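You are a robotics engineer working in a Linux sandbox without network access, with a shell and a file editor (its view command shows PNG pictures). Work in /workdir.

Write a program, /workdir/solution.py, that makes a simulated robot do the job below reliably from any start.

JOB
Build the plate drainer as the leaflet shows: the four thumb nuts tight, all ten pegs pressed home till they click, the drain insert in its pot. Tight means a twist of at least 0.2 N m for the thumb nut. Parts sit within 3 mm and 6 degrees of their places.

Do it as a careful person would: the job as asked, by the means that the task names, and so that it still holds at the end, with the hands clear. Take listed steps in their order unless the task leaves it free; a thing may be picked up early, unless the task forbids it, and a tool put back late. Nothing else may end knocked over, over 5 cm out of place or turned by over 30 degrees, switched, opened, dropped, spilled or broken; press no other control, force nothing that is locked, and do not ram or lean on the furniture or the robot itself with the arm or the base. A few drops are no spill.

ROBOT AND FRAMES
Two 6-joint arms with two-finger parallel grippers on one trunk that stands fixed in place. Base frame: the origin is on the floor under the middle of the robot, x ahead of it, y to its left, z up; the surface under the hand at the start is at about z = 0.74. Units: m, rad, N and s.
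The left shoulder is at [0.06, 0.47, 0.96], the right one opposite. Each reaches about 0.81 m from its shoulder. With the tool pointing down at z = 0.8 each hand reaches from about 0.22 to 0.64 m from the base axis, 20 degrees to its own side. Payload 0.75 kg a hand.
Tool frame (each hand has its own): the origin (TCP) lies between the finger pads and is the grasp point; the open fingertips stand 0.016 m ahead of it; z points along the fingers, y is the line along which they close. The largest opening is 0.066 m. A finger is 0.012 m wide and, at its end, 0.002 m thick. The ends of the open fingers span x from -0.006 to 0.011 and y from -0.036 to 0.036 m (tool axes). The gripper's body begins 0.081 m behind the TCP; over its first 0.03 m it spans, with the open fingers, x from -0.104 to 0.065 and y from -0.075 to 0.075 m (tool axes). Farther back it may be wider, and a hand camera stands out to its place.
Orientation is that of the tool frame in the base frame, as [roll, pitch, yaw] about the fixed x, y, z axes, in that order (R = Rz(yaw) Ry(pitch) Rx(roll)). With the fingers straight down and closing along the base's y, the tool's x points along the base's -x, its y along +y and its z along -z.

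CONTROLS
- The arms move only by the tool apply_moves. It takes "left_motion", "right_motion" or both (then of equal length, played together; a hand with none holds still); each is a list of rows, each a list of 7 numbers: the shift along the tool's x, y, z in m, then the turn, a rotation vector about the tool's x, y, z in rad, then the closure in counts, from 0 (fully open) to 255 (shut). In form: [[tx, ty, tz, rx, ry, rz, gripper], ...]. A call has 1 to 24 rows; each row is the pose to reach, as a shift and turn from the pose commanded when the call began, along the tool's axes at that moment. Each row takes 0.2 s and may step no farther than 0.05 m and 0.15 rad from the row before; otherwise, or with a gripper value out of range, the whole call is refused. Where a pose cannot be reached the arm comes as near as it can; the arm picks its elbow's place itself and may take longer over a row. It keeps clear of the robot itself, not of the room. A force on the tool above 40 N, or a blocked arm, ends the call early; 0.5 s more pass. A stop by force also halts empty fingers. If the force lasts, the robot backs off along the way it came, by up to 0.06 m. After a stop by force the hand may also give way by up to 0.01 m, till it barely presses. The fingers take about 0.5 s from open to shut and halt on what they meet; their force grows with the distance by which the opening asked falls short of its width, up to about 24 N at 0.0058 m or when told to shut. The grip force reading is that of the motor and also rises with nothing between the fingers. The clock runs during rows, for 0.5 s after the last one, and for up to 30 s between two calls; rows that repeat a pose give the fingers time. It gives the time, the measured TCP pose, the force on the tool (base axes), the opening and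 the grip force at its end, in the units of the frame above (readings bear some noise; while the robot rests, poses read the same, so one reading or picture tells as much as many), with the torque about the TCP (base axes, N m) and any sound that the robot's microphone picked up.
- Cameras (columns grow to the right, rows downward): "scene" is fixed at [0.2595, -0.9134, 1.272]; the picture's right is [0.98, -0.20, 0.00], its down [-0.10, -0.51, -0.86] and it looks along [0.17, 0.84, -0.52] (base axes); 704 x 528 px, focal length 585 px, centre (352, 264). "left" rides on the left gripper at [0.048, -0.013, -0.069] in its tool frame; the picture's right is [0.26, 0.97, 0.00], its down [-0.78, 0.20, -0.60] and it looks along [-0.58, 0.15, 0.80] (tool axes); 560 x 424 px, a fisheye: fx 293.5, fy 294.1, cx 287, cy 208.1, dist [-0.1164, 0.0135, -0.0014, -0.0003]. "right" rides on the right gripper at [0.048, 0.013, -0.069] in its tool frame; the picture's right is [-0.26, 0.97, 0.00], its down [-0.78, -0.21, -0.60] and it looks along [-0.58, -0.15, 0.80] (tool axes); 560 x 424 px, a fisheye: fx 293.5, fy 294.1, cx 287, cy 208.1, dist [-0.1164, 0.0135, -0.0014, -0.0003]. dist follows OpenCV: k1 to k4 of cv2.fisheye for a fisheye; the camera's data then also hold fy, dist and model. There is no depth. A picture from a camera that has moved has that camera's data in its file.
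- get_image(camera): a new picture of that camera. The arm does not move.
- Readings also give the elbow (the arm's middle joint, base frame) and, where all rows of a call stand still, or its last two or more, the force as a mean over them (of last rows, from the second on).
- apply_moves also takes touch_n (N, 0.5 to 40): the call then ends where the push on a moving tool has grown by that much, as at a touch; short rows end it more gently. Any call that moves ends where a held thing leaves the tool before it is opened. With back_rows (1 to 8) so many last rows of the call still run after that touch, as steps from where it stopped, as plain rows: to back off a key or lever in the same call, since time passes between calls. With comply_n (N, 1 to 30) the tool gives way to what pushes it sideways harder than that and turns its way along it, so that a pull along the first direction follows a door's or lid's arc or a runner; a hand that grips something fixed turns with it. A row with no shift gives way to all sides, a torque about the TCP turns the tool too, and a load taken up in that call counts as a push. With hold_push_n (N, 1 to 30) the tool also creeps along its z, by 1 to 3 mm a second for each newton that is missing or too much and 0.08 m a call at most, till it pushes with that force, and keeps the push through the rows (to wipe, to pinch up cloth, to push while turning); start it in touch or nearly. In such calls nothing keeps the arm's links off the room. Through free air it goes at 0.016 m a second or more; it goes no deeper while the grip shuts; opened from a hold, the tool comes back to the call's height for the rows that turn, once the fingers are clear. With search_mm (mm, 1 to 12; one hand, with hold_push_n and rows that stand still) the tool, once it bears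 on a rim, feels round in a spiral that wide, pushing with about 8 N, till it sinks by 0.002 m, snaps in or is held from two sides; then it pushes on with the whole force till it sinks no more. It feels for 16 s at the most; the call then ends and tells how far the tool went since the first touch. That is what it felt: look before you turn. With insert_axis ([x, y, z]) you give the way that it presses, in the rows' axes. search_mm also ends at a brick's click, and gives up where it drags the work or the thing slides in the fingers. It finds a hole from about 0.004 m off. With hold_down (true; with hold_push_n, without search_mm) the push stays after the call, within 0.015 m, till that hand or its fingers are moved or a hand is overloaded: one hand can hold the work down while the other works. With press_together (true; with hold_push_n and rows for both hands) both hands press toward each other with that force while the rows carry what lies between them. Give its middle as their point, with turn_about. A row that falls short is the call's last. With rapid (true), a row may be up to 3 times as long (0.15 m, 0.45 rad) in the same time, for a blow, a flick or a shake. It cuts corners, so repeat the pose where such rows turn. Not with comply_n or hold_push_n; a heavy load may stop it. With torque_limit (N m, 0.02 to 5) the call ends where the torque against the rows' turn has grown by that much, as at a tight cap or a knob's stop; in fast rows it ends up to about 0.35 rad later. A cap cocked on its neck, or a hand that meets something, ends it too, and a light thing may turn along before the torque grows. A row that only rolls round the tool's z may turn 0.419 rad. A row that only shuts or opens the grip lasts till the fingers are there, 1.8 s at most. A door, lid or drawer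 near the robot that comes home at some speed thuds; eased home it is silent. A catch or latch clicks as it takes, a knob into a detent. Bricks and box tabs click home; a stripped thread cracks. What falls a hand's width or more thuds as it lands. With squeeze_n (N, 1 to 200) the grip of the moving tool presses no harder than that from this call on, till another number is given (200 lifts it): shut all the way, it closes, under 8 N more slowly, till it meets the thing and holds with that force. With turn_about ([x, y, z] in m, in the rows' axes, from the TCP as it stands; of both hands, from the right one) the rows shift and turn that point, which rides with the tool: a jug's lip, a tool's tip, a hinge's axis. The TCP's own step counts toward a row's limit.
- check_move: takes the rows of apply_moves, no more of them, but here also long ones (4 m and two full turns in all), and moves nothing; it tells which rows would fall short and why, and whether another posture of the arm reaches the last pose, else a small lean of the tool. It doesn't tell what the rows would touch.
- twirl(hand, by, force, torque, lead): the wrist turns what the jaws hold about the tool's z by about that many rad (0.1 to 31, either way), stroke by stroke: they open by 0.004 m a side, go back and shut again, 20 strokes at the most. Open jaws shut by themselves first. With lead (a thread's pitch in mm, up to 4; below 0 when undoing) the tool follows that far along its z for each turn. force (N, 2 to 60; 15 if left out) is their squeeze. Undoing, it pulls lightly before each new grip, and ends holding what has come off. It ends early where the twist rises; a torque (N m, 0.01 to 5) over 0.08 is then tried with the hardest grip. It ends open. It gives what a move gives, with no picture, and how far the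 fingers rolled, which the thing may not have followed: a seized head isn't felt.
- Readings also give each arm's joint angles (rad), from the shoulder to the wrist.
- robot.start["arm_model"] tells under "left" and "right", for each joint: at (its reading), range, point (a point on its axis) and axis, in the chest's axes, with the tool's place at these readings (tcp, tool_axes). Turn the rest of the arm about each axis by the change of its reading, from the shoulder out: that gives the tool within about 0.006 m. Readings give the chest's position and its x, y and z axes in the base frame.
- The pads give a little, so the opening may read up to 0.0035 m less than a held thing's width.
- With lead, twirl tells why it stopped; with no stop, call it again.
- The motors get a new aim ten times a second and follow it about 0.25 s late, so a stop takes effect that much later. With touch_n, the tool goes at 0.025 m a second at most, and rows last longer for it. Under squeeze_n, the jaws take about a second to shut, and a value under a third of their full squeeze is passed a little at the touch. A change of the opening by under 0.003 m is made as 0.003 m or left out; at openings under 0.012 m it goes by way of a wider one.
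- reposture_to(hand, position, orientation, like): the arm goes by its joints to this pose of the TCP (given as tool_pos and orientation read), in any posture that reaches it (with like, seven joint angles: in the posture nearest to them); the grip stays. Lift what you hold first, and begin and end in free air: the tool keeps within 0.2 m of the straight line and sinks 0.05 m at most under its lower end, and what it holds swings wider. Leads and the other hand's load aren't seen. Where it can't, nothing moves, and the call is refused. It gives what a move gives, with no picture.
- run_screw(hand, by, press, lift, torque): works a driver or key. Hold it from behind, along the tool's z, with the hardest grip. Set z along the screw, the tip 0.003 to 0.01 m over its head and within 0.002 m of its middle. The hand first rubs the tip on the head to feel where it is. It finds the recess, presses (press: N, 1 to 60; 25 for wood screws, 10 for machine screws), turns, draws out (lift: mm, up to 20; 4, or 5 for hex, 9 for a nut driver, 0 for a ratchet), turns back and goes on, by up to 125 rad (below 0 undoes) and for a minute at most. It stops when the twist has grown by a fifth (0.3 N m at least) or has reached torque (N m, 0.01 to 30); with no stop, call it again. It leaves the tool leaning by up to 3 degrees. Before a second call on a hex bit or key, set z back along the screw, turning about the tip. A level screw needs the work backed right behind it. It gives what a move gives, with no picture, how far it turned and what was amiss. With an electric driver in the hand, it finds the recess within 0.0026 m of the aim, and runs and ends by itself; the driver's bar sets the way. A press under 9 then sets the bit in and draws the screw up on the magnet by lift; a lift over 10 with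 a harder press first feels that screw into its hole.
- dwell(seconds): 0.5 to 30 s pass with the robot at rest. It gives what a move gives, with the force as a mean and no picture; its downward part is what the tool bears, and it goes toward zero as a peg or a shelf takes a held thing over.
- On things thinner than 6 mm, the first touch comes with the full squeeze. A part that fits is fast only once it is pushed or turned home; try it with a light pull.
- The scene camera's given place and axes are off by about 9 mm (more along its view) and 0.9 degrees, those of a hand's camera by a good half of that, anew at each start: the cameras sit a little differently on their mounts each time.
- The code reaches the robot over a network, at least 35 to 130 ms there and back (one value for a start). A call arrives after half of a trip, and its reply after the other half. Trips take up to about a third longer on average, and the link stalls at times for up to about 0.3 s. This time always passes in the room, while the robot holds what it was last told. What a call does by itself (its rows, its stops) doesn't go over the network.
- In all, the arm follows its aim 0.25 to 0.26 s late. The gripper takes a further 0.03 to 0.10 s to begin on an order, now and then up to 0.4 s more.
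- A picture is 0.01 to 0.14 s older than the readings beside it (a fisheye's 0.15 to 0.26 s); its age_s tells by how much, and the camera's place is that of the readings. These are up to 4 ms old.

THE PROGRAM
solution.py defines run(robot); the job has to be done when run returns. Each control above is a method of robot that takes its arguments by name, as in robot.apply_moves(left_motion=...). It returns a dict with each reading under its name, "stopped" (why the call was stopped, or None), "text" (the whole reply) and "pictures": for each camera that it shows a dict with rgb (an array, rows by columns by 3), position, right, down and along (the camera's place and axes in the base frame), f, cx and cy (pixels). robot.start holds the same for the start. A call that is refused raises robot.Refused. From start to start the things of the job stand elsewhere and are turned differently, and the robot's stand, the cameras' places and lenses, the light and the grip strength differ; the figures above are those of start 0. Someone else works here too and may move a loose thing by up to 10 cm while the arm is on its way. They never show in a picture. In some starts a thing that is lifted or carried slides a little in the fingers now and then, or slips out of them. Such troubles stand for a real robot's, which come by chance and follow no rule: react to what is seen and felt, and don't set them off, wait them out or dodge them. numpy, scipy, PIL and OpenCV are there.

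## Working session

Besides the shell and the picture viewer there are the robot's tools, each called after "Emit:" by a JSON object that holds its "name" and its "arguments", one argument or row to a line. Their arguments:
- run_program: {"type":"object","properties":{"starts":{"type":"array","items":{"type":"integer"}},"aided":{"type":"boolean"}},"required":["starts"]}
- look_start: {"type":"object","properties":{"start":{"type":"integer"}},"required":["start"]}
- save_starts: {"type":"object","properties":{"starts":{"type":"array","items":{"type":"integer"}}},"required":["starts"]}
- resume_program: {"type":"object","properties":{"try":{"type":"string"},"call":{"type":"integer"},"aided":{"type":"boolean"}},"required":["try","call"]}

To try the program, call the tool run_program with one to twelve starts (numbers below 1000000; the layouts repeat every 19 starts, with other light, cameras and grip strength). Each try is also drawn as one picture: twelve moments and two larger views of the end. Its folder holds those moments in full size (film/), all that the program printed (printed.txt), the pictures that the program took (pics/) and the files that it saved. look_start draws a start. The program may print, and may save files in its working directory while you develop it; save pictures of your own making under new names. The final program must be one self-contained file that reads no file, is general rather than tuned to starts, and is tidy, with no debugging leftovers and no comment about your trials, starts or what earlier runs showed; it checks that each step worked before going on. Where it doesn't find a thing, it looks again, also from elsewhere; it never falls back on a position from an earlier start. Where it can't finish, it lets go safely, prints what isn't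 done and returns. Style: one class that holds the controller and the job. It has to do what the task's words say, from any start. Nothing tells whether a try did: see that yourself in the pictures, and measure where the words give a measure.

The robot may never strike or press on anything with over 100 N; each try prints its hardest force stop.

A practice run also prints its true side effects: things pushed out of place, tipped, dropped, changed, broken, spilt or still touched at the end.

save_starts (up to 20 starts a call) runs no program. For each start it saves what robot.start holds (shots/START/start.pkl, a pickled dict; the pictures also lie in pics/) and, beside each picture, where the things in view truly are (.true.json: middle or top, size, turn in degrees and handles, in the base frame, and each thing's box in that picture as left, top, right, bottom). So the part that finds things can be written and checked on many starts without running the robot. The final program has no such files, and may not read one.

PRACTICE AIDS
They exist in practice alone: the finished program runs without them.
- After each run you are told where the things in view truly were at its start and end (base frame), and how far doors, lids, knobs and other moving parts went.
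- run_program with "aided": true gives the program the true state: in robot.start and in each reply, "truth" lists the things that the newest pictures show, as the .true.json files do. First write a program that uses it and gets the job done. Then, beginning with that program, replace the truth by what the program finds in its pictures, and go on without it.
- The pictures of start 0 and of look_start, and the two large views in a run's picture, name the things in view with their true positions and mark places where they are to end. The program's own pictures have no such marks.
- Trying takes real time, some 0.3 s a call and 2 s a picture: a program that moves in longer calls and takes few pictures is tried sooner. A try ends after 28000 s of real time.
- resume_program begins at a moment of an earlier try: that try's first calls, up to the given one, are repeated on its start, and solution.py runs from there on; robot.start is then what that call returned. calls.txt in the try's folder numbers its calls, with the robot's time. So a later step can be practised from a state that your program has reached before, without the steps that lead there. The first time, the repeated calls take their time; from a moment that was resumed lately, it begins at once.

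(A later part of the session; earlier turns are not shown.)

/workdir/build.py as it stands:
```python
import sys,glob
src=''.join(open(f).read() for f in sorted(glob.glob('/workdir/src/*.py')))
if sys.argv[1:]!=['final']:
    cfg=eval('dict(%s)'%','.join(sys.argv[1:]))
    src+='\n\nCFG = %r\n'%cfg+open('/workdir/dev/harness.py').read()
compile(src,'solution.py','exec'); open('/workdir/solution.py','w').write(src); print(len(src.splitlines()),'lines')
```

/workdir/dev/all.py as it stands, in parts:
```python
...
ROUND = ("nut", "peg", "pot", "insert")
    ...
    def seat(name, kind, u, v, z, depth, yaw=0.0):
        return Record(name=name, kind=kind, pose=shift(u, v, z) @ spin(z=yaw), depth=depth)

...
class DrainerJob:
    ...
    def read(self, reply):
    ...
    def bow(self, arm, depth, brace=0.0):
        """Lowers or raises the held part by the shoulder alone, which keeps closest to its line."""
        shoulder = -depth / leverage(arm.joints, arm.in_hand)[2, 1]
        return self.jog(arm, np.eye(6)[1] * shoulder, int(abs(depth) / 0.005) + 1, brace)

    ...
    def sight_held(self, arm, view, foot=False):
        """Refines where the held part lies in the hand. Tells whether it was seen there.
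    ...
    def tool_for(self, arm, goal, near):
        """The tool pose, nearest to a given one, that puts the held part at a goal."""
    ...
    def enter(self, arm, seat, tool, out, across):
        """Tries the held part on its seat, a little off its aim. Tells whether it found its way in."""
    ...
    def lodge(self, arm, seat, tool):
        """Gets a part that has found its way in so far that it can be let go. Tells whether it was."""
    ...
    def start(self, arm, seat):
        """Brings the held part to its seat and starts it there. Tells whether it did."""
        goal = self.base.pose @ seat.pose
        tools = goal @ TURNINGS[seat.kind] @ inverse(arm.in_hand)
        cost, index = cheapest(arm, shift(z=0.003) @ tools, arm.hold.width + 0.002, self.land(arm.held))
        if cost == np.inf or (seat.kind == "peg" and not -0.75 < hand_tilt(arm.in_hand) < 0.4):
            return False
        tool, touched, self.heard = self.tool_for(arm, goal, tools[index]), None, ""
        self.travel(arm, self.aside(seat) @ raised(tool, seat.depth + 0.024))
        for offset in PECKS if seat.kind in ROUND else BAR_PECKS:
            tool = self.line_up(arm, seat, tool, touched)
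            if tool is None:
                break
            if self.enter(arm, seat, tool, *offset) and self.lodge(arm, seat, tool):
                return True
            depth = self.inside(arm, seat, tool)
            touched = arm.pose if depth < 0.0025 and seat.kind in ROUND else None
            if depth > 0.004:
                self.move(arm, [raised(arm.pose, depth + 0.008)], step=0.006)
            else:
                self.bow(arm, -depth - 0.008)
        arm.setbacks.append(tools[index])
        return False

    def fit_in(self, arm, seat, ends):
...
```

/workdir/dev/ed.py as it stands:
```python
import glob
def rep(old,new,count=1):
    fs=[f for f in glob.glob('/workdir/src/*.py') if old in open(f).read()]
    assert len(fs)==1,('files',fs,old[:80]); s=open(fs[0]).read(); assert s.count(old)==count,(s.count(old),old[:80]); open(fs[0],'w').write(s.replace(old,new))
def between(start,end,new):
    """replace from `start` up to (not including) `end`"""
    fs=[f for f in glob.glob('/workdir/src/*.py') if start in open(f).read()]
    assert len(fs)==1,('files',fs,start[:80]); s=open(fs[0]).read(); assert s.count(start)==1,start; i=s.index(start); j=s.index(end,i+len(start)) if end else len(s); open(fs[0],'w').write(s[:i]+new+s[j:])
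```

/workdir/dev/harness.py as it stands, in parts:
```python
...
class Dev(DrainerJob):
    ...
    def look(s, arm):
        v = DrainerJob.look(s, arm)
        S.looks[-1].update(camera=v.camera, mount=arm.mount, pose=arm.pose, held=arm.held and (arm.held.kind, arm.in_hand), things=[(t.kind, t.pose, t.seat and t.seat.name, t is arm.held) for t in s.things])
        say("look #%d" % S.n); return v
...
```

```bash
cd /workdir; awk '/look #131|#128 /{p=1} p{print} /#256 /{exit}' runs/055_start60/log.txt | cut -c1-190 | grep -v '^ *e(' | head -230
```

```text
        #128 206.5 app L5 (353.7,-44.5,813.2) s0.571 q5=1.94 F[-7, 16, 0] Tz0.02 w25.0
      < line_up (354.8,-46.9,764.3)l15
      > enter left right bearer (354.8,-46.9,764.3)l15 -0.0004 -0
        #129 207.6 app L2 (355.6,-48.4,812.1) s0.571 q5=1.93 F[5, -14, -1] Tz0.01 w25.0
        #130 209.1 app L4 (355.5,-46.5,805.5) s0.571 q5=1.93 F[1, 0, 5] Tz0.01 w25.0
      < enter False
      #131 210.3 app L3 (356.0,-48.9,815.2) s0.571 q5=1.93 F[3, -9, -4] Tz0.02 w25.0
      > line_up left right bearer (354.8,-46.9,764.3)l15 None
        #132 212.4 app L7 (355.8,-12.8,817.1) s0.544 q5=1.93 F[7, -15, -2] Tz-0.03 w25.0
        look #133
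        - sight_held left False = True [1 fits s0.80 n142 d(-0.1,-0.0,0.1) r(-1.9,-11.5,-1.3)]
          - sight_base  = (381.9,18.4,740.4)l0 [1 fits s0.84 n197 d(-0.0,-0.5,0.4) r(0.2,-1.3,0.9)]
        - aim right bearer = (381.5,-47.6,754.4)l0 [1 fits s0.84 n197 d(-0.0,-0.5,0.4) r(0.2,-1.3,0.9)]
        #134 214.3 app L5 (354.1,-46.2,812.9) s0.573 q5=1.93 F[-8, 16, 0] Tz-0.01 w25.0
      < line_up (354.8,-47.4,764.3)l15
      > enter left right bearer (354.8,-47.4,764.3)l15 -0.0015 -0
        #135 215.3 app L2 (356.4,-48.7,813.3) s0.573 q5=1.93 F[0, 1, -2] Tz-0.01 w25.0
        #136 216.8 app L4 (355.3,-45.9,802.1) s0.573 q5=1.93 F[2, -4, 3] Tz-0.01 w25.0
      < enter True
      > lodge left right bearer (354.8,-47.4,764.3)l15
        > sink left (354.8,-47.4,764.3)l15
          #137 218.3 app L4 (355.6,-47.0,793.2) s0.571 q5=1.91 F[2, -7, 14] Tz0.01 w25.0
          > wiggle left
            #138 221.5 app L13 (355.6,-47.0,793.3) s0.572 q5=1.91 F[-6, 10, 9] Tz-0.02 w25.0
          < wiggle None
          #139 223.0 app L4 (356.6,-48.3,793.2) s0.573 q5=1.91 F[-10, 17, 16] Tz-0.02 w25.0
          > wiggle left
            #140 226.3 app L13 (358.5,-50.5,791.6) s0.574 q5=1.91 F[-5, 7, 16] Tz0.00 w25.0
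          < wiggle None
          #141 227.7 app L4 (358.6,-50.8,791.5) s0.575 q5=1.91 F[-12, 23, 16] Tz0.04 w25.0
          > wiggle left
            #142 231.0 app L13 (360.2,-52.5,789.9) s0.578 q5=1.92 F[-8, 12, 13] Tz-0.02 w25.0
          < wiggle None
          #143 232.5 app L4 (361.4,-54.4,789.6) s0.579 q5=1.92 F[-13, 25, 16] Tz-0.11 w25.0
          > wiggle left
            #144 235.7 app L13 (363.0,-55.4,787.7) s0.581 q5=1.92 F[-4, 4, 16] Tz-0.10 w25.0
          < wiggle None
          #145 237.2 app L4 (363.3,-55.6,787.4) s0.583 q5=1.93 F[-15, 29, 17] Tz-0.09 w25.0
          > wiggle left
            #146 240.4 app L13 (365.3,-56.7,784.9) s0.586 q5=1.93 F[-1, -2, 17] Tz-0.11 w25.7
          < wiggle None
          #147 241.9 app L4 (366.8,-56.4,781.6) s0.584 q5=1.93 F[-2, 1, 16] Tz-0.07 w25.3
          > wiggle left
            #148 245.1 app L13 (367.2,-56.1,780.3) s0.584 q5=1.93 F[-2, 2, 14] Tz-0.07 w25.0
          < wiggle None
        < sink False
      < lodge False
      #149 247.2 app L7 (367.4,-56.3,813.6) s0.587 q5=1.95 F[-1, 1, -5] Tz-0.01 w25.0
      > line_up left right bearer (354.8,-47.4,764.3)l15 None
        #150 249.5 app L8 (355.4,-12.6,817.3) s0.542 q5=1.92 F[7, -13, -2] Tz-0.00 w25.0
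        look #151
        - sight_held left False = False [9 fits s0.30 n158 d(-6.4,1.1,8.0) r(-15.2,-124.7,-0.6)]
        #152 251.2 app L4 (354.8,-11.1,826.3) s0.544 q5=1.93 F[-2, 4, 1] Tz0.01 w25.0
        look #153
        - sight_held left False = False [9 fits s0.29 n156 d(-6.3,1.1,8.2) r(-16.3,-119.2,-1.1)]
        #154 252.9 app L4 (356.2,-14.5,839.1) s0.547 q5=1.94 F[-4, 6, 0] Tz0.02 w25.0
        look #155
        - sight_held left False = False [9 fits s0.26 n157 d(-6.4,1.1,8.0) r(-15.7,-125.7,-0.0)]
          - sight_base  = (386.7,10.0,741.5)l0 [1 fits s0.63 n224 d(4.9,-8.5,1.5) r(-1.3,0.6,7.5)]
        - aim right bearer = (386.9,-56.0,755.6)l0 [1 fits s0.63 n224 d(4.9,-8.5,1.5) r(-1.3,0.6,7.5)]
        #156 254.4 app L3 (359.4,-20.3,840.9) s0.556 q5=1.94 F[-7, 14, 0] Tz0.01 w25.0
        look #157
        - sight_held left False = False [9 fits s0.27 n150 d(-2.3,0.5,-3.2) r(-5.1,110.4,-10.2)]
          - sight_base  = (387.1,9.4,739.8)l0 [1 fits s0.78 n210 d(0.3,-0.6,-0.2) r(-1.2,-0.9,2.3)]
        - aim right bearer = (387.4,-56.6,753.9)l0 [1 fits s0.78 n210 d(0.3,-0.6,-0.2) r(-1.2,-0.9,2.3)]
        #158 256.6 app L6 (361.2,-55.7,812.4) s0.586 q5=1.94 F[-8, 18, 0] Tz0.00 w25.0
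      < line_up (360.6,-56.8,763.8)l15
      > enter left right bearer (360.6,-56.8,763.8)l15 0.0007 0
        #159 257.6 app L2 (360.8,-59.0,812.9) s0.586 q5=1.94 F[-3, 9, -2] Tz-0.03 w25.0
        #160 258.7 app L2 (360.6,-59.2,813.0) s0.586 q5=1.94 F[6, -12, -1] Tz-0.00 w25.0
        #161 259.7 app L2 (360.5,-59.1,812.9) s0.586 q5=1.94 F[4, -11, 0] Tz-0.02 w25.0
        #162 260.8 app L2 (359.7,-57.4,810.0) s0.585 q5=1.94 F[-1, 2, -2] Tz0.03 w25.0
        #163 261.8 app L2 (360.3,-59.3,810.2) s0.585 q5=1.94 F[5, -11, 0] Tz-0.03 w25.0
        #164 263.1 app L3 (357.8,-56.5,799.2) s0.585 q5=1.94 F[-6, 13, 1] Tz-0.02 w25.0
      < enter True
      > lodge left right bearer (360.6,-56.8,763.8)l15
        > sink left (360.6,-56.8,763.8)l15
          #165 264.6 app L4 (359.3,-59.7,793.0) s0.583 q5=1.92 F[5, -12, 13] Tz0.02 w25.0
          > wiggle left
            #166 267.9 app L13 (359.6,-60.2,793.0) s0.583 q5=1.91 F[0, 1, 10] Tz0.06 w25.0
          < wiggle None
          #167 269.3 app L4 (361.5,-63.6,793.0) s0.587 q5=1.92 F[-10, 17, 11] Tz-0.02 w25.0
          > wiggle left
            #168 272.5 app L13 (362.6,-64.8,789.2) s0.587 q5=1.92 F[8, -19, 10] Tz0.03 w23.5
          < wiggle None
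          #169 274.0 app L4 (364.3,-68.1,788.7) s0.592 q5=1.93 F[-9, 16, 9] Tz0.00 w23.5
          > wiggle left
            #170 277.2 app L13 (364.8,-68.4,788.3) s0.593 q5=1.94 F[-3, 4, 8] Tz0.06 w23.5
          < wiggle None
          #171 278.7 app L4 (363.5,-71.4,775.8) s0.596 q5=1.94 F[-8, 16, 2] Tz0.01 w23.5
          #172 280.1 app L4 (365.5,-72.0,770.6) s0.598 q5=1.94 F[-3, 7, 9] Tz0.10 w23.5
          > wiggle left
            #173 283.4 app L13 (365.8,-72.5,770.6) s0.598 q5=1.94 F[5, -8, 13] Tz0.13 w23.0
          < wiggle None
        < sink False
      < lodge False
      #174 285.9 app L9 (365.4,-72.2,813.5) s0.600 q5=1.96 F[1, 0, -4] Tz-0.01 w23.0
      > line_up left right bearer (360.6,-56.8,763.8)l15 None
        #175 288.3 app L9 (361.1,-21.7,817.3) s0.554 q5=1.92 F[7, -16, -3] Tz-0.01 w23.0
        look #176
        - sight_held left False = False [9 fits s0.22 n135 d(-5.5,0.9,2.7) r(-10.8,-97.6,6.7)]
        #177 290.1 app L4 (358.1,-19.9,823.7) s0.554 q5=1.93 F[-5, 11, -1] Tz-0.00 w23.0
        look #178
        - sight_held left False = False [9 fits s0.22 n135 d(-5.4,0.9,2.8) r(-10.8,-99.1,6.0)]
        #179 292.1 app L5 (359.6,-21.6,839.2) s0.555 q5=1.94 F[-6, 11, 1] Tz-0.03 w23.0
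        look #180
        - sight_held left False = False [9 fits s0.22 n135 d(-5.4,0.9,2.9) r(-11.1,-99.5,7.0)]
          - sight_base  = (387.1,9.5,739.7)l0 [1 fits s0.73 n209 d(0.1,0.2,-0.3) r(-0.9,-0.7,-0.6)]
        - aim right bearer = (387.4,-56.4,753.8)l0 [1 fits s0.73 n209 d(0.1,0.2,-0.3) r(-0.9,-0.7,-0.6)]
        #181 294.2 app L6 (360.2,-54.7,810.8) s0.584 q5=1.94 F[-8, 18, 0] Tz0.02 w23.0
      < line_up (360.7,-56.6,763.7)l15
      > enter left right bearer (360.7,-56.6,763.7)l15 -0.0004 -0
        #182 295.2 app L2 (361.9,-59.0,811.0) s0.584 q5=1.93 F[3, -7, 0] Tz0.02 w23.0
        #183 296.3 app L2 (361.2,-57.5,811.0) s0.584 q5=1.93 F[-1, 2, -1] Tz-0.03 w23.0
        #184 297.9 app L4 (358.8,-55.5,799.6) s0.583 q5=1.93 F[-2, 4, 1] Tz-0.03 w23.0
      < enter True
      > lodge left right bearer (360.7,-56.6,763.7)l15
        > sink left (360.7,-56.6,763.7)l15
          #185 299.4 app L4 (359.6,-57.2,789.4) s0.582 q5=1.92 F[4, -10, 10] Tz-0.03 w23.0
          #186 300.8 app L4 (360.9,-61.0,788.9) s0.582 q5=1.91 F[-7, 12, 12] Tz0.02 w23.0
          > wiggle left
            #187 304.0 app L13 (362.4,-62.5,788.7) s0.584 q5=1.92 F[0, -2, 10] Tz0.03 w23.0
          < wiggle None
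          #188 305.5 app L4 (364.5,-65.9,788.5) s0.589 q5=1.93 F[-8, 16, 12] Tz-0.02 w23.0
          > wiggle left
            #189 308.7 app L13 (365.0,-66.5,788.3) s0.590 q5=1.93 F[-4, 5, 11] Tz0.03 w23.0
          < wiggle None
          #190 310.2 app L4 (366.5,-70.0,787.9) s0.595 q5=1.94 F[-10, 16, 9] Tz0.01 w23.0
          > wiggle left
            #191 313.4 app L13 (363.4,-67.4,772.7) s0.595 q5=1.95 F[-8, 17, 2] Tz0.04 w22.7
          < wiggle None
          #192 314.9 app L4 (365.4,-67.7,770.5) s0.594 q5=1.94 F[-7, 15, 12] Tz0.09 w22.7
          > wiggle left
            #193 318.1 app L13 (365.7,-67.7,770.4) s0.594 q5=1.93 F[1, -2, 13] Tz0.13 w22.7
          < wiggle None
        < sink False
      < lodge False
      #194 320.6 app L9 (364.4,-67.6,814.3) s0.595 q5=1.95 F[4, -8, -5] Tz-0.03 w22.7
      > line_up left right bearer (360.7,-56.6,763.7)l15 None
        #195 322.9 app L8 (359.7,-21.2,818.0) s0.553 q5=1.92 F[7, -16, -2] Tz-0.04 w22.7
        look #196
        - sight_held left False = False [9 fits s0.23 n133 d(-5.3,1.0,2.9) r(-11.5,-95.5,6.5)]
        #197 324.6 app L4 (358.8,-20.3,826.7) s0.555 q5=1.93 F[-7, 14, -1] Tz0.01 w22.7
        look #198
        - sight_held left False = False [9 fits s0.21 n135 d(-5.9,1.0,2.3) r(-11.6,-113.6,5.8)]
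        #199 326.3 app L4 (360.6,-23.4,838.5) s0.557 q5=1.94 F[-7, 15, 1] Tz-0.03 w22.7
        look #200
        - sight_held left False = False [9 fits s0.21 n132 d(2.3,1.0,2.6) r(-9.7,-115.5,6.9)]
          - sight_base  = (387.0,13.3,739.8)l0 [1 fits s0.69 n189 d(-0.2,3.7,-0.2) r(1.4,-0.3,-0.9)]
        - aim right bearer = (387.2,-52.8,753.7)l0 [1 fits s0.69 n189 d(-0.2,3.7,-0.2) r(1.4,-0.3,-0.9)]
        #201 328.2 app L5 (360.4,-50.9,811.5) s0.582 q5=1.94 F[-9, 18, 0] Tz-0.03 w22.7
      < line_up (360.5,-52.9,763.6)l15
      > enter left right bearer (360.5,-52.9,763.6)l15 -0.0027 -0
        #202 329.2 app L2 (364.7,-54.9,813.5) s0.582 q5=1.94 F[5, -12, -1] Tz-0.07 w22.7
        #203 330.3 app L2 (363.9,-51.6,812.8) s0.582 q5=1.94 F[-4, 11, -2] Tz-0.02 w22.7
        #204 331.4 app L2 (364.3,-54.3,814.5) s0.582 q5=1.94 F[-5, 11, -1] Tz-0.02 w22.7
        #205 332.8 app L4 (360.9,-50.0,796.6) s0.581 q5=1.94 F[-6, 14, 1] Tz-0.01 w22.7
      < enter True
      > lodge left right bearer (360.5,-52.9,763.6)l15
        > sink left (360.5,-52.9,763.6)l15
          #206 334.3 app L4 (363.5,-53.2,788.6) s0.579 q5=1.92 F[2, -6, 8] Tz-0.00 w22.7
          > wiggle left
            #207 337.6 app L13 (363.4,-53.5,788.3) s0.578 q5=1.92 F[5, -10, 9] Tz-0.01 w22.7
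          < wiggle None
          #208 339.0 app L4 (365.1,-56.6,788.2) s0.581 q5=1.92 F[-9, 15, 8] Tz0.03 w22.7
          > wiggle left
            #209 342.3 app L13 (366.4,-57.7,787.6) s0.583 q5=1.93 F[6, -12, 14] Tz0.05 w22.7
          < wiggle None
          #210 343.8 app L4 (367.4,-60.6,787.5) s0.586 q5=1.93 F[-9, 16, 9] Tz0.01 w22.7
          > wiggle left
            #211 347.0 app L13 (368.5,-62.1,787.1) s0.589 q5=1.94 F[4, -14, 14] Tz0.04 w22.7
          < wiggle None
          #212 348.5 app L4 (371.3,-66.6,784.9) s0.592 q5=1.94 F[-7, 11, 6] Tz-0.03 w22.7
          > wiggle left
            #213 351.7 app L13 (369.1,-65.8,776.9) s0.593 q5=1.94 F[4, -14, 3] Tz-0.18 w22.2
          < wiggle None
          #214 353.2 app L4 (369.1,-67.0,771.3) s0.595 q5=1.94 F[-11, 22, 9] Tz-0.00 w22.2
          > wiggle left
            #215 356.4 app L13 (369.1,-67.0,771.2) s0.596 q5=1.94 F[-6, 12, 9] Tz0.04 w22.2
          < wiggle None
        < sink False
      < lodge False
      #216 358.9 app L9 (368.8,-68.3,816.6) s0.597 q5=1.96 F[6, -14, -3] Tz-0.01 w22.2
      > line_up left right bearer (360.5,-52.9,763.6)l15 None
        #217 361.4 app L9 (360.6,-18.0,817.0) s0.550 q5=1.92 F[5, -12, -4] Tz-0.08 w22.2
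        look #218
        - sight_held left False = False [9 fits s0.22 n123 d(-2.6,1.1,-3.9) r(-9.3,122.4,8.1)]
        #219 363.1 app L4 (359.3,-16.1,826.2) s0.551 q5=1.93 F[-4, 10, 0] Tz-0.02 w22.2
        look #220
        - sight_held left False = False [9 fits s0.19 n124 d(-1.8,1.1,-3.3) r(-9.5,134.8,9.6)]
        #221 364.8 app L4 (360.2,-17.8,839.6) s0.554 q5=1.94 F[-6, 12, -2] Tz-0.01 w22.2
        look #222
        - sight_held left False = False [9 fits s0.19 n124 d(-1.9,1.1,-3.2) r(-9.9,134.4,10.8)]
          - sight_base  = (386.8,14.5,739.8)l0 [1 fits s0.64 n204 d(-0.2,1.2,-0.2) r(0.4,-0.5,-2.9)]
        - aim right bearer = (386.8,-51.5,753.8)l0 [1 fits s0.64 n204 d(-0.2,1.2,-0.2) r(0.4,-0.5,-2.9)]
        #223 366.9 app L6 (359.2,-49.7,813.2) s0.579 q5=1.94 F[-7, 18, 0] Tz-0.01 w22.2
      < line_up (360.1,-51.5,763.7)l15
      > enter left right bearer (360.1,-51.5,763.7)l15 -0.0015 -0
        #224 368.0 app L2 (363.0,-54.0,812.4) s0.579 q5=1.94 F[6, -12, -2] Tz-0.01 w22.2
        #225 369.0 app L2 (361.9,-51.0,810.3) s0.578 q5=1.94 F[6, -11, -1] Tz-0.00 w22.2
        #226 370.1 app L2 (362.0,-51.9,809.1) s0.578 q5=1.93 F[7, -14, -1] Tz0.03 w22.2
        #227 371.3 app L3 (360.3,-49.8,798.6) s0.578 q5=1.93 F[-4, 8, 2] Tz0.02 w22.2
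      < enter True
      > lodge left right bearer (360.1,-51.5,763.7)l15
        > sink left (360.1,-51.5,763.7)l15
          #228 372.9 app L4 (360.6,-50.1,790.5) s0.578 q5=1.93 F[-1, 1, 7] Tz-0.01 w22.2
          > wiggle left
            #229 376.1 app L13 (360.7,-48.7,786.7) s0.576 q5=1.92 F[-1, 2, 7] Tz-0.01 w22.2
          < wiggle None
          #230 377.6 app L4 (362.3,-52.0,786.2) s0.577 q5=1.91 F[-4, 8, 13] Tz0.03 w22.2
          > wiggle left
            #231 380.8 app L13 (364.0,-54.1,785.2) s0.576 q5=1.91 F[-2, 1, 10] Tz0.06 w22.0
          < wiggle None
          #232 382.3 app L4 (366.3,-57.7,785.0) s0.583 q5=1.93 F[-8, 16, 12] Tz0.04 w22.0
          > wiggle left
            #233 385.6 app L13 (366.8,-58.1,784.7) s0.583 q5=1.93 F[1, -4, 12] Tz0.05 w22.0
          < wiggle None
          #234 387.0 app L4 (368.8,-62.1,784.3) s0.588 q5=1.94 F[-10, 16, 10] Tz0.04 w22.0
          > wiggle left
            #235 390.3 app L13 (369.5,-61.8,783.5) s0.588 q5=1.94 F[-3, 4, 10] Tz0.07 w22.0
          < wiggle None
          #236 391.7 app L4 (370.5,-65.7,775.9) s0.593 q5=1.95 F[-8, 15, 4] Tz-0.01 w22.0
          > wiggle left
            #237 395.0 app L13 (369.1,-64.4,770.8) s0.592 q5=1.95 F[6, -17, 8] Tz0.03 w21.7
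          < wiggle None
        < sink False
      < lodge False
      #238 397.4 app L9 (367.4,-64.2,812.3) s0.594 q5=1.97 F[-1, 3, -7] Tz-0.02 w21.7
      > line_up left right bearer (360.1,-51.5,763.7)l15 None
        #239 399.9 app L9 (358.5,-16.5,816.0) s0.549 q5=1.92 F[7, -15, -3] Tz-0.02 w21.7
```

```bash
cd /workdir; for f in runs/0[345]*/log.txt; do t=$(grep -c '< sink True' $f); n=$(grep -c '< sink False' $f); [ "$n" != 0 ] && echo $f $t $n; done; cat runs/0[345]*/log.txt | grep -c '< sink True'; awk '/#238 /{p=1} p{print} /#262 /{exit}' runs/055_start60/log.txt | cut -c1-170 | grep -v '^ *e('
```

```text
runs/046_start55/log.txt 6 1
runs/053_start65/log.txt 6 2
runs/054_start58/log.txt 6 2
runs/055_start60/log.txt 6 5
runs/055_start61/log.txt 6 1
176
      #238 397.4 app L9 (367.4,-64.2,812.3) s0.594 q5=1.97 F[-1, 3, -7] Tz-0.02 w21.7
      > line_up left right bearer (360.1,-51.5,763.7)l15 None
        #239 399.9 app L9 (358.5,-16.5,816.0) s0.549 q5=1.92 F[7, -15, -3] Tz-0.02 w21.7
        look #240
        - sight_held left False = False [9 fits s0.16 n122 d(-2.6,1.0,-3.6) r(-9.6,115.9,14.1)]
        #241 401.7 app L4 (359.1,-14.9,826.8) s0.550 q5=1.93 F[-6, 12, 1] Tz0.04 w21.7
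        look #242
        - sight_held left False = False [9 fits s0.15 n121 d(-2.6,1.0,-3.6) r(-9.3,116.3,14.1)]
        #243 403.4 app L4 (359.9,-14.1,835.4) s0.550 q5=1.94 F[-1, 3, 1] Tz0.02 w21.7
        look #244
        - sight_held left False = False [9 fits s0.15 n122 d(-2.5,1.0,-3.6) r(-9.0,115.2,13.0)]
          - sight_base  = (386.2,16.6,740.4)l0 [1 fits s0.60 n207 d(-0.6,2.1,0.4) r(1.0,-0.9,-6.8)]
        - aim right bearer = (385.8,-49.4,754.3)l0 [1 fits s0.60 n207 d(-0.6,2.1,0.4) r(1.0,-0.9,-6.8)]
        #245 405.6 app L6 (357.4,-47.4,813.6) s0.577 q5=1.94 F[-5, 13, 1] Tz-0.01 w21.7
      < line_up (359.0,-49.3,764.2)l15
      > enter left right bearer (359.0,-49.3,764.2)l15 -0.0039 -0
        #246 406.6 app L2 (363.4,-50.6,813.9) s0.577 q5=1.94 F[6, -13, -1] Tz0.01 w21.7
        #247 408.1 app L4 (362.0,-47.6,802.4) s0.576 q5=1.94 F[1, -2, 2] Tz0.04 w21.7
      < enter True
      > lodge left right bearer (359.0,-49.3,764.2)l15
        > sink left (359.0,-49.3,764.2)l15
          #248 409.6 app L4 (361.9,-45.6,789.4) s0.575 q5=1.93 F[1, -2, 2] Tz-0.03 w21.7
          #249 411.0 app L4 (362.4,-46.8,784.0) s0.574 q5=1.93 F[-4, 7, 10] Tz0.00 w21.7
          > wiggle left
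            #250 414.3 app L13 (363.2,-47.4,783.8) s0.573 q5=1.92 F[0, -1, 9] Tz-0.01 w21.7
          < wiggle None
          #251 415.7 app L4 (364.1,-46.4,771.8) s0.575 q5=1.92 F[-6, 12, 4] Tz0.02 w21.7
          #252 416.9 app L3 (364.4,-46.5,764.9) s0.575 q5=1.92 F[-5, 12, 3] Tz-0.03 w21.7
        < sink True
        > let_go left 0.038
          #253 417.8 app L1 (364.7,-47.0,764.6) s0.575 q5=1.92 F[3, -7, -1] Tz-0.01 w37.7
          #254 419.5 app L5 (359.6,-45.8,808.6) s0.574 q5=1.94 F[-1, 3, -5] Tz0.03 w37.7
        < let_go None
      < lodge True
    < start True
  < fit_in None
  > check bearer@(385.8,-49.4,755.0) l0 right bearer
      look #255
        - sight_base  = (386.9,18.0,740.5)l0 [1 fits s0.78 n219 d(0.7,1.4,0.5) r(-1.9,-1.1,-2.8)]
      - aim right bearer = (386.2,-48.0,754.6)l0 [1 fits s0.78 n219 d(0.7,1.4,0.5) r(-1.9,-1.1,-2.8)]
    - standing left bearer@(385.8,-49.4,755.0) l0 right bearer = -0.0006739 
  < check True
< install None
> bring_base 
< bring_base None
CHECKPOINT 255 t 420 wall 873
> install left bearer
  > pick bearer@(510.0,334.8,757.1) l0 left a0.00 r0.0 o44 c3.8
    > travel left (514.0,334.7,811.1)l0
      #256 424.6 app L20 (512.5,224.0,810.6) s0.512 q5=0.36 F[12, -7, -3] Tz0.03 w65.8
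      #257 427.4 app L11 (514.6,334.5,811.6) s0.478 q5=-0.26 F[9, -4, -2] Tz0.05 w65.8
    < travel True
    look #258
    - sight_loose bearer@(510.0,334.8,757.1) l0 = None [1 fits s0.93 n165 d(-0.3,0.3,0.6) r(0.6,0.1,0.6)]
    #259 428.8 app L3 (514.1,334.9,799.2) s0.476 q5=-0.26 F[3, -1, 2] Tz-0.02 w43.7
    #260 430.3 app L4 (514.3,334.9,770.1) s0.474 q5=-0.26 F[3, -1, 4] Tz-0.03 w43.7
    #261 431.6 app L1 (513.8,335.2,769.9) s0.475 q5=-0.26 F[-2, 1, -1] Tz-0.03 w25.0
    #262 433.3 app L5 (511.4,336.4,792.9) s0.475 q5=-0.26 F[-2, 0, -5] Tz-0.02 w25.0
```

```bash
cd /workdir; cat dev/t46.py | head -40; sed -n 1,140p src/e_plan.py
```

```text
exec(open('/workdir/dev/t14.py').read().split("if __name__")[0])
import re
def items():
    out=[]
    for d in sorted(glob.glob('/workdir/runs/0*')):
        r=os.path.basename(d)
        if int(r[:3]) in (46,47,49,53,54):
            n=None
            for l in open(d+'/log.txt'):
                m=re.match(r'\s*look #(\d+)',l)
                if m: n=int(m[1])
                if re.match(r'\s*- sight_held \w+ True',l): out.append((r,n))
    return out
_bf=best_fit; last=[None]
def best_fit(*a,**k):
    last[0]=_bf(*a,**k); return last[0]
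def one(it):
    run,n=it; L=rundata(run)['by'][n]; v=view_of(L)
    arm=Record(mount=L['mount'],held=Record(kind='peg'),in_hand=L['held'][1],pose=L['pose']); last[0]=None; t0=time.process_time()
    seen=DrainerJob.sight_held(None,arm,v,True); b=last[0]
    return it,(seen,b.score if b else 0,b.scores if b else None,b.pose if b else arm.in_hand,time.process_time()-t0)
if __name__=='__main__':
    exec(sys.argv[2] if len(sys.argv)>2 else '')
    with mp.Pool(2) as p: R=dict(p.map(one,items(),20))
    pickle.dump(R,open(f'/tmp/t46_{sys.argv[1]}.pkl','wb'))
    s=np.array([r[1] for r in R.values()]); print(sys.argv[1],len(R),'unseen',sum(not r[0] for r in R.values()),'score pct',np.percentile(s,[1,5,10,25,50]),'<.55',(s<.55).sum(),'time',np.mean([r[4] for r in R.values()]))


# ---------------------------------------------------------------- planning

GRID = 0.002
GRID_X, GRID_Y = np.meshgrid(np.arange(0, 1, GRID), np.arange(-0.8, 0.8, GRID), indexing="ij")
FINGERS = np.vstack([skin([part], 0.003 if part.look else 0.009) for part in finger_shape(1e-6)])
BODY = skin([piece(block(0.066, 0.15, 0.026, (-0.007, 0, -0.09))),
             piece(block(0.071, 0.05, 0.041, (-0.0755, 0, -0.1145))),
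             piece(block(0.039, 0.05, 0.021, (0.0455, 0, -0.0815))),
             piece(block(0.078, 0.07, 0.127, (-0.003, 0, -0.1665)))], 0.015)

# Where each kind may be held: width between the pads, roll and height of the grip on the part,
# how far out on the fingers it may lie, tilts of the hand (below zero the camera is low),
# shifts along a bar, and whether the part can be seated from there.
TILTS = (0, 0.26, -0.26, 0.52, -0.52, -0.75)
STEEP = tuple(side * tilt for tilt in (0.66, 0.85, 1.1, 1.35, 1.6, 1.9, 2.2) for side in (1, -1))
BAR_HOLDS = [(0.017, roll, 0.006, (0.010, 0.013), TILTS, (0, 0.02, -0.02), False) for roll in (np.pi / 2, -np.pi / 2)]
HOLDS = {
    "bearer": [(0.026, 0, 0.002, (0.010, 0.013), TILTS, (0, 0.02, -0.02), True)] + BAR_HOLDS,
    "rail": [(0.028, 0, 0.002, (0.009, 0.013), TILTS, (0, 0.025, -0.025), True),
             (0.028, np.pi, 0.002, (0.009, 0.013), TILTS[:5], (0, 0.025, -0.025), False),
             (0.028, np.pi, 0.002, (0.011, 0.013), (-0.75,), (-0.095,), False)] + BAR_HOLDS,
    "nut": [(0.0256, 0, 0.002, (0.0105, 0.013), (0,), (0,), True),
            (0.0256, 0, 0.002, (0.0105, 0.013), TILTS[1:5] + STEEP, (0,), False),
            (0.0256, 0, 0.001, (0.013, 0.0155), (2.35, -2.35, 2.55, -2.55, np.pi), (0,), False)],
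    "peg": [(0.0116, 0, 0.031, (0.003, 0.013), TILTS[:3] + (-0.52, -0.68), (0,), True),
            (0.0116, 0, 0.031, (0.013, 0.0145), (0.52, -0.87, -0.97, -1.08), (0,), False),
            *[(0.01, 0, height, (0.0125,), (-1.3, -1.57, -1.85), (0,), False) for height in (0.01, -0.02)]],
    "pot": [(0.056, 0, 0.028, (0.0,), TILTS[:5], (0,), True),
            (0.056, 0, 0.028, (0.0,), (-0.75,), (0,), False),
            (0.056, 0, 0.01, (0.0,), STEEP[2:], (0,), False)],
    "insert": [(0.015, 0, 0.042, (0.008, 0.013), TILTS[:5], (0,), True),
               (0.015, 0, 0.042, (0.008, 0.013), (-0.75, -0.95), (0,), False),
               *[(0.007, 0, height, (0.01,), STEEP[2:], (0,), False) for height in (-0.02, 0.005)]],
}

# Per kind: the lean from which it falls back upright, and the level patch that it needs.
FOOTING = {"bearer": (0.87, 0.14, 0.038), "rail": (0.87, 0.25, 0.04), "nut": (0.9, 0.022, 0.022),
           "peg": (0.0, 0.11, 0.025), "pot": (0.3, 0.07, 0.07), "insert": (0.3, 0.062, 0.062)}


def cells(points):
    return (np.clip((points[..., 0] / GRID + 0.5).astype(int), 0, GRID_X.shape[0] - 1),
            np.clip(((points[..., 1] + 0.8) / GRID + 0.5).astype(int), 0, GRID_X.shape[1] - 1))


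def disc(radius):
    return cv2.getStructuringElement(cv2.MORPH_ELLIPSE, (2 * round(radius / GRID) + 1,) * 2)


def relief(ground, things):
    """The height of everything on the table, as it is and with margins round it."""
    heights = ground.copy()
    for thing in things:
        points = carry(thing.pose, SKINS[thing.kind])
        np.maximum.at(heights, cells(points), points[:, 2])
    heights = cv2.morphologyEx(heights, cv2.MORPH_CLOSE, np.ones((3, 3)))
    return Record(heights=heights, tight=cv2.dilate(heights, disc(0.002)),
                  easy=cv2.dilate(heights, disc(0.006)), wide=cv2.dilate(heights, disc(0.016)))


def lenient(land, give):
    """A relief with next to no margins, whose low ledges count as so much lower."""
    ledges = np.where(land.heights < TABLE + 0.02, np.maximum(land.heights - give, TABLE), land.tight)
    return Record(tight=ledges, easy=land.tight, wide=land.easy - 0.005)


def clearance(heights, poses, points):
    """For each pose, how high its lowest point stays over the relief."""
    world = points @ poses[:, :3, :3].transpose(0, 2, 1) + poses[:, None, :3, 3]
    return (world[..., 2] - heights[cells(world)]).min(1)


def fingers(opening):
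    return FINGERS + np.outer(np.sign(FINGERS[:, 1]), (0, opening / 2, 0))


def wrist_strain(stretch, uprightness):
    """The cost of a long reach and of a leaning hand."""
    cost = (np.maximum(stretch - 0.53, 0) / 0.035) ** 2 + 400 * np.maximum(stretch - 0.584, 0) + 3 * (1 - uprightness)
    return np.where((stretch < 0.595) & (stretch > 0.15) & (uprightness > 0.44), cost, np.inf)


def strain(arm, poses):
    """The cost of holding each tool pose: infinite out of reach, and high where something went wrong."""
    joints, stretch = backward(inverse(arm.root) @ poses)
    _, shoulder, elbow, forearm, wrist, roll = (joints - arm.offsets).T
    cost = (wrist_strain(stretch, -poses[:, 2, 2]) + (np.maximum(0.6 - wrist, 0) / 0.25) ** 2
            + 0.5 * forearm ** 2 + 0.03 * roll ** 2)
    for setback in arm.setbacks:
        cost += 4 * (np.abs((poses - setback) * (1, 1, 1, 10)).max((1, 2)) < 0.2)
    return np.where((shoulder < 1.15) & (elbow < 2.9) & (np.abs(forearm) < 2) & (wrist > 0.25)
                    & (wrist < 2.05) & (np.abs(roll) < 2.8), cost, np.inf)


def cheapest(arm, poses, opening, land, extra=0.0):
    """The cost and the index of the best tool pose that is in reach and touches nothing."""
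    cost = strain(arm, poses) + extra
    points = fingers(opening)
    best = (np.inf, 0)
    for index in np.argsort(cost):
        if not cost[index] < best[0]:
            break
        pose = poses[index:index + 1]
        if clearance(land.wide, pose, BODY)[0] > 0.008 and clearance(land.tight, pose, points)[0] > 0:
            best = min(best, (cost[index] + 1.5 * (clearance(land.easy, pose, points)[0] < 0.001), index))
    return best


def grips(kind):
    """The tool poses, in a part's frame, in which the hand may hold it."""
    for width, roll, height, depths, tilts, shifts, seats in HOLDS[kind]:
        for tilt, depth, along, spare in product(tilts, depths, shifts, (0.018, 0.01)):
            tool = (spin(x=roll) @ shift(along, 0, height) @ spin(y=tilt) @ frame(axes=DOWN)
                    @ shift(0 if kind == "nut" and seats else -0.004, 0, -depth))
            yield Record(tool=tool, width=width, opening=min(width + spare, 0.066), seats=seats,
                         tilt=tilt, family=(roll, tilt, height),
                         cost=(depth > depths[0]) * 0.7 + (spare < 0.018) * 0.7 + abs(along) * 25 + (tilt > 0) * 0.3
                         + (kind == "peg") * 8 * max(-tilt - 0.52, 0))


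def turnings(kind):
    """The turns about a part's own axis that leave it the same."""
    return np.array([spin(z=yaw) for yaw in np.arange(0, 6.28, np.pi / 12 if kind in ROUND else np.pi)])


GRIPS = {kind: list(grips(kind)) for kind in HOLDS}
TURNINGS = {kind: turnings(kind) for kind in HOLDS}


def ways(arms, kind, pose, land, choice, cramped=False):
    """For each arm and each family of the chosen grips, the cheapest way to hold a part at a pose.

    The hand may come at a low part leaning sideways, and in a cramped place with one finger
    right at its flank: the pads turn and centre it as they shut.
    """
    slants = (0, 0.14, -0.14, 0.28, -0.28) if kind in ("bearer", "rail", "nut") else (0,)
    slacks = np.array(list(product(slants, (0, 1, -1) if cramped else (0,))))
    leans = np.array([shift(z=0.01) @ spin(x=slant) @ shift(z=-0.01) for slant, _ in slacks])
```

```bash
cd /workdir; for r in 046_start55 053_start65 054_start58 055_start61; do echo == $r; grep -n -B16 -A9 '< sink False' runs/$r/log.txt | grep -E 'sink|sight_held|app [LR][0-9] |enter|look' | cut -c1-150; done
```

```text
== 046_start55
295-          #139 213.2 app L4 (426.1,58.1,785.6) s0.551 q5=0.70 F[-4, 5, 8] Tz-0.02 w27.5
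300-          #141 217.6 app L3 (427.0,57.2,785.5) s0.553 q5=0.70 F[-12, 13, 8] Tz0.06 w27.5
305-          #143 222.0 app L3 (427.1,57.0,785.3) s0.553 q5=0.70 F[-3, 4, 12] Tz-0.02 w27.5
310:        < sink False
312-      #145 227.2 app L7 (426.6,57.5,814.2) s0.554 q5=0.70 F[-1, 0, -6] Tz0.02 w27.5
315-        #146 229.2 app L7 (391.9,58.4,818.5) s0.532 q5=0.65 F[9, -9, -4] Tz0.05 w27.5
317-        look #147
318-        - sight_held left False = True [1 fits s0.87 n224 d(0.1,-0.0,3.3) r(-3.0,5.5,-0.9)]
== 053_start65
2168-          #874 1336.6 app R2 (356.3,-144.8,850.9) s0.452 q5=-0.11 F[-4, -4, 8] Tz0.00 w14.7
2173-          #876 1340.8 app R2 (357.8,-142.8,850.8) s0.453 q5=-0.11 F[-8, -9, 7] Tz-0.05 w14.7
2178-          #878 1345.1 app R3 (359.3,-141.2,851.2) s0.455 q5=-0.11 F[-8, -8, 7] Tz-0.01 w14.7
2183:        < sink False
2188-        #881 1353.2 app R4 (353.6,-145.3,936.1) s0.474 q5=-0.11 F[8, 7, 1] Tz0.01 w14.7
2190-        look #882
2191-        - sight_held right False = True [1 fits s0.76 n179 d(3.8,0.7,-1.0) r(-4.7,83.1,0.9)]
2226-          #898 1373.4 app R3 (361.3,-139.2,851.8) s0.442 q5=-0.12 F[-6, -6, 7] Tz0.01 w14.7
2231-          #900 1377.7 app R3 (363.5,-136.1,851.9) s0.445 q5=-0.12 F[-6, -7, 8] Tz-0.01 w14.7
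2236-          #902 1382.0 app R3 (366.0,-133.0,852.2) s0.449 q5=-0.11 F[-6, -7, 8] Tz-0.02 w14.7
2241:        < sink False
2246-        #905 1390.4 app R5 (356.3,-145.0,935.8) s0.461 q5=-0.12 F[7, 9, 0] Tz-0.01 w14.7
2248-        look #906
2249-        - sight_held right False = True [5 fits s0.61 n187 d(6.4,0.2,1.1) r(-2.9,182.8,-0.1)]
== 054_start58
594-          #265 384.5 app L3 (336.7,17.6,784.7) s0.538 q5=0.54 F[-2, 2, 13] Tz-0.02 w27.3
599-          #267 388.8 app L3 (336.9,17.3,784.6) s0.539 q5=0.54 F[-6, 11, 10] Tz0.01 w27.3
604-          #269 393.2 app L3 (337.1,17.3,784.3) s0.539 q5=0.54 F[0, -1, 16] Tz0.02 w27.3
609:        < sink False
611-      #271 398.3 app L7 (337.1,17.5,813.3) s0.542 q5=0.55 F[0, 0, -5] Tz-0.01 w27.6
614-        #272 400.2 app L7 (370.7,16.1,817.0) s0.562 q5=0.59 F[-8, 11, -1] Tz0.01 w27.6
616-        look #273
617-        - sight_held left False = True [1 fits s0.90 n224 d(0.3,-0.1,3.2) r(-5.5,2.5,-2.1)]
2315-          #975 1485.7 app R3 (355.9,-135.5,851.0) s0.454 q5=0.12 F[-8, -8, 8] Tz0.00 w14.3
2320-          #977 1490.0 app R3 (356.3,-135.5,850.9) s0.455 q5=0.12 F[-4, -4, 12] Tz-0.00 w14.3
2325-          #979 1494.3 app R3 (358.1,-133.8,851.1) s0.457 q5=0.12 F[-7, -9, 8] Tz0.09 w14.3
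2330:        < sink False
2335-        #982 1502.2 app R3 (351.5,-137.7,935.8) s0.475 q5=0.13 F[9, 8, 1] Tz-0.06 w14.3
2337-        look #983
2338-        - sight_held right False = True [1 fits s0.75 n195 d(3.1,0.1,-0.9) r(0.7,64.2,-0.5)]
== 055_start61
373-          #168 254.2 app L4 (428.5,18.2,793.1) s0.543 q5=0.82 F[-20, 21, 17] Tz-0.02 w27.6
378-          #170 258.7 app L4 (430.3,15.6,792.1) s0.546 q5=0.81 F[-18, 22, 18] Tz-0.02 w27.6
383-          #172 263.3 app L4 (431.5,13.6,791.4) s0.549 q5=0.81 F[-16, 21, 16] Tz-0.03 w27.6
388:        < sink False
390-      #174 268.0 app L5 (431.3,13.4,813.7) s0.551 q5=0.79 F[0, 0, -6] Tz-0.02 w27.6
393-        #175 270.2 app L8 (391.5,20.8,814.3) s0.520 q5=0.76 F[10, -11, -4] Tz0.02 w27.6
395-        look #176
396-        - sight_held left False = True [1 fits s0.81 n221 d(1.0,0.2,-3.4) r(-2.0,5.9,7.5)]
```

```bash
cd /workdir; cp -r src /tmp/src_ctx17a; cat > dev/e1.py <<'EOF'
exec(open('/workdir/dev/ed.py').read())
rep('''        """Brings the held part to its seat and starts it there. Tells whether it did."""
''','''        """Brings the held part to its seat and starts it there. Tells whether it did.

        A bar that jams on its studs may slide in the fingers, and then has to be taken afresh.
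        """
''')
rep('''        tool, touched, self.heard = self.tool_for(arm, goal, tools[index]), None, ""
''','''        tool, touched, jams, self.heard = self.tool_for(arm, goal, tools[index]), None, 0, ""
''')
rep('''            if self.enter(arm, seat, tool, *offset) and self.lodge(arm, seat, tool):
                return True
''','''            if self.enter(arm, seat, tool, *offset):
                if self.lodge(arm, seat, tool):
                    return True
                jams += seat.kind not in ROUND
''')
rep('''                self.bow(arm, -depth - 0.008)
        arm.setbacks''','''                self.bow(arm, -depth - 0.008)
            if jams > 1 or (jams and not self.sight_held(arm, self.look(arm))):
                break
        arm.setbacks''')
EOF
python3 dev/e1.py; diff -r src /tmp/src_ctx17a; ls runs/055_start60/ck | sort -n | head -4; grep -n CHECKPOINT runs/055_start60/log.txt | head -4; grep -h -A1 '> set_aside' runs/0[345]*/log.txt | cut -c1-120 | head -20; grep -n "resume\|stop" dev/harness.py | head -20
```

```text
diff -r src/g_fit.py /tmp/src_ctx17a/g_fit.py
146,149c146
<         """Brings the held part to its seat and starts it there. Tells whether it did.
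< 
<         A bar that jams on its studs may slide in the fingers, and then has to be taken afresh.
<         """
---
>         """Brings the held part to its seat and starts it there. Tells whether it did."""
155c152
<         tool, touched, jams, self.heard = self.tool_for(arm, goal, tools[index]), None, 0, ""
---
>         tool, touched, self.heard = self.tool_for(arm, goal, tools[index]), None, ""
161,164c158,159
<             if self.enter(arm, seat, tool, *offset):
<                 if self.lodge(arm, seat, tool):
<                     return True
<                 jams += seat.kind not in ROUND
---
>             if self.enter(arm, seat, tool, *offset) and self.lodge(arm, seat, tool):
>                 return True
171,172d165
<             if jams > 1 or (jams and not self.sight_held(arm, self.look(arm))):
<                 break
42.pkl
110.pkl
255.pkl
278.pkl
20:CHECKPOINT 42 t 44 wall 137
192:CHECKPOINT 110 t 174 wall 353
572:CHECKPOINT 255 t 420 wall 873
640:CHECKPOINT 278 t 454 wall 934
    > set_aside left
      > put_down left (392.0,252.0,755.6)l0 (392.0,252.0,755.6)l0
--
    > set_aside right
      > put_down right (560.0,-352.0,799.3)l0 (560.0,-352.0,799.3)l0
--
    > set_aside right
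      > put_down right (560.0,-352.0,799.3)l0 (560.0,-352.0,799.3)l0
--
    > set_aside right
      > put_down right (560.0,-352.0,799.3)l0 (560.0,-352.0,799.3)l0
--
    > set_aside right
      > put_down right (560.0,-352.0,799.3)l0 (560.0,-352.0,799.3)l0
--
    > set_aside right
      > put_down right (560.0,-352.0,799.3)l0 (560.0,-352.0,799.3)l0
--
    > set_aside right
      > put_down right (560.0,-352.0,799.3)l0 (560.0,-352.0,799.3)l0
40:                if r.get("stopped"): o += " STOP " + str(r["stopped"])[:150]
78:        if name == "install" and (CFG.get("stop") and CFG["stop"] in a[0].name): raise LookupError("dev stop")
103:    if CFG.get("resume"):
104:        job = Dev.__new__(Dev); vars(job).update(pickle.loads(zlib.decompress(open(CFG["resume"], "rb").read()))); job.robot = p
105:        S.n = int(os.path.basename(CFG["resume"])[:-4]); job.prepare = lambda: None
```

```bash
cd /workdir; python3 build.py "resume='/workdir/runs/055_start60/ck/110.pkl'" "stop='left bearer'"; sed -n 105,114p runs/055_start60/calls.txt | cut -c1-120
```

```text
2240 lines
105 166.2 s apply_moves
106 169.3 s apply_moves
107 170.8 s apply_moves
108 172.2 s apply_moves
109 173.9 s apply_moves
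110 174.0 s get_image
111 178.6 s apply_moves
112 182.7 s apply_moves
113 182.9 s get_image
114 184.2 s apply_moves
```

Emit:
{"name": "resume_program", "arguments": {
  "try": "055_start60",
  "call": 110
}}

```text
start 60: the program ran to its end; ended at 227 s after 30 calls; force stops 0; side effects: none; picture: runs/056_start60/film.png
truly, at the start (base frame, m): drainer base middle [0.496, 0.075, 0.764], turned -86.0 degrees; short bearer middle [0.282, 0.232, 0.748], turned 97.0 degrees; peg rail middle [0.447, 0.379, 0.759], turned 1.0 degrees; short bearer middle [0.509, 0.335, 0.758], turned 179.0 degrees; peg rail middle [0.48, 0.536, 0.755], turned 128.0 degrees; cutlery pot middle [0.573, -0.225, 0.79], turned 17.0 degrees; drain insert middle [0.355, -0.408, 0.79], turned 48.0 degrees; thumb nut middle [0.28, -0.016, 0.747], turned 151.0 degrees; thumb nut middle [0.303, 0.08, 0.747], turned 163.0 degrees; thumb nut middle [0.331, -0.076, 0.747], turned 105.0 degrees; thumb nut middle [0.58, -0.291, 0.757], turned -61.0 degrees; plate peg middle [0.375, -0.179, 0.792], turned -90.0 degrees; plate peg middle [0.375, -0.217, 0.792], turned -90.0 degrees; plate peg middle [0.375, -0.255, 0.792], turned -90.0 degrees; plate peg middle [0.375, -0.293, 0.792], turned -90.0 degrees; plate peg middle [0.375, -0.331, 0.792], turned -90.0 degrees
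truly, at the end (base frame, m): drainer base middle [0.381, 0.02, 0.764], turned -91.0 degrees; short bearer middle [0.381, -0.046, 0.754], turned 0.0 degrees; peg rail middle [0.447, 0.379, 0.759], turned 1.0 degrees; peg rail middle [0.48, 0.536, 0.755], turned 128.0 degrees; cutlery pot middle [0.573, -0.225, 0.79], turned 17.0 degrees; drain insert middle [0.355, -0.408, 0.79], turned 48.0 degrees; thumb nut middle [0.445, -0.436, 0.747], turned 130.0 degrees; thumb nut middle [0.318, -0.212, 0.757], turned 50.0 degrees; thumb nut middle [0.499, -0.267, 0.757], turned 104.0 degrees; thumb nut middle [0.58, -0.291, 0.757], turned -61.0 degrees; plate peg middle [0.375, -0.179, 0.792], turned -90.0 degrees; plate peg middle [0.375, -0.217, 0.792], turned -90.0 degrees; plate peg middle [0.375, -0.255, 0.792], turned -90.0 degrees; plate peg middle [0.375, -0.293, 0.792], turned -90.0 degrees; plate peg middle [0.375, -0.331, 0.792], turned -90.0 degrees; plate peg middle [0.425, -0.179, 0.792], turned -90.0 degrees
Stopped: dev stop. Not done: left bearer, far rail, near rail, far right nut, near right nut, far left nut, near left nut, peg 1 of the far row, peg 2 of the far row, peg 3 of the far row, peg 4 of the far row, peg 5 of the far row, peg 1 of the near row, peg 2 of the near row, peg 3 of the near row, peg 4 of the near row, peg 5 of the near row, pot, insert
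calls 140 sim 227 wall 272
```

```bash
cd /workdir; sed -n 95,125p dev/harness.py; sed -n 193,215p runs/055_start60/log.txt | cut -c1-150 | grep -v ' e('
```

```text
        return r
    setattr(Dev, name, outer)
for n in "bring_base install pick put_down restage set_aside drag find_base fit_in enter lodge sink screw tighten press check line_up find_again search let_go prepare wiggle travel swivel make_room start retire turn_over".split():
    if hasattr(Dev, n): traced(n, False)
for n in "sight_base sight_loose sight_held aim standing".split():
    if hasattr(Dev, n): traced(n, True)
def run(robot):
    p = Proxy(robot)
    if CFG.get("resume"):
        job = Dev.__new__(Dev); vars(job).update(pickle.loads(zlib.decompress(open(CFG["resume"], "rb").read()))); job.robot = p
        S.n = int(os.path.basename(CFG["resume"])[:-4]); job.prepare = lambda: None
        if CFG.get("nodrag"): job.bring_base = lambda: None
        for a in job.arms: a.setbacks = getattr(a, "setbacks", [])
        if not hasattr(job, "place"): job.place = job.work_place()
    else: job = Dev(p)
    S.job = job
    try:
        if CFG.get("script"): exec(open(CFG["script"]).read(), {**globals(), "job": job})
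        else: job.run()
    except Exception:
        say(traceback.format_exc()); print(traceback.format_exc()[-700:])
    dump(); print("calls %d sim %.0f wall %.0f" % (S.n, S.t, time.time() - S.t0))
> install right bearer
  > pick bearer@(348.3,543.7,747.3) l0 left a0.26 r0.0 o44 c3.3
    > travel left (373.7,536.4,800.0)l14
      #111 178.6 app R19 (290.5,-419.5,1018.4) s0.350 q5=0.22 F[7, 2, 2] Tz-0.02 w19.8
      #112 182.7 app L17 (372.8,536.1,799.4) s0.368 q5=0.34 F[-1, -1, 3] Tz0.03 w65.5
    < travel True
    look #113
    - sight_loose bearer@(348.3,543.7,747.3) l0 = None [1 fits s0.95 n159 d(-0.3,-0.2,-0.2) r(-0.6,-1.2,-1.6)]
    #114 184.2 app L3 (373.8,536.0,787.4) s0.368 q5=0.34 F[3, 0, 3] Tz-0.03 w43.5
    #115 185.7 app L4 (373.4,535.8,758.0) s0.367 q5=0.33 F[3, 1, 4] Tz-0.02 w43.5
    #116 186.6 app L1 (372.9,536.0,757.2) s0.366 q5=0.32 F[2, 0, 2] Tz0.03 w25.0
    #117 188.2 app L5 (370.8,535.3,780.8) s0.366 q5=0.33 F[-2, 1, -7] Tz-0.01 w25.0
  < pick True
  > fit_in left right bearer
    > start left right bearer
      > travel left (356.7,-11.0,830.0)l14
        #118 193.0 app L20 (439.8,115.6,820.3) s0.515 q5=1.60 F[-8, 9, 1] Tz-0.02 w25.0
        #119 195.4 app L9 (357.1,-11.8,828.4) s0.545 q5=1.96 F[-4, 8, 1] Tz-0.04 w25.0
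```

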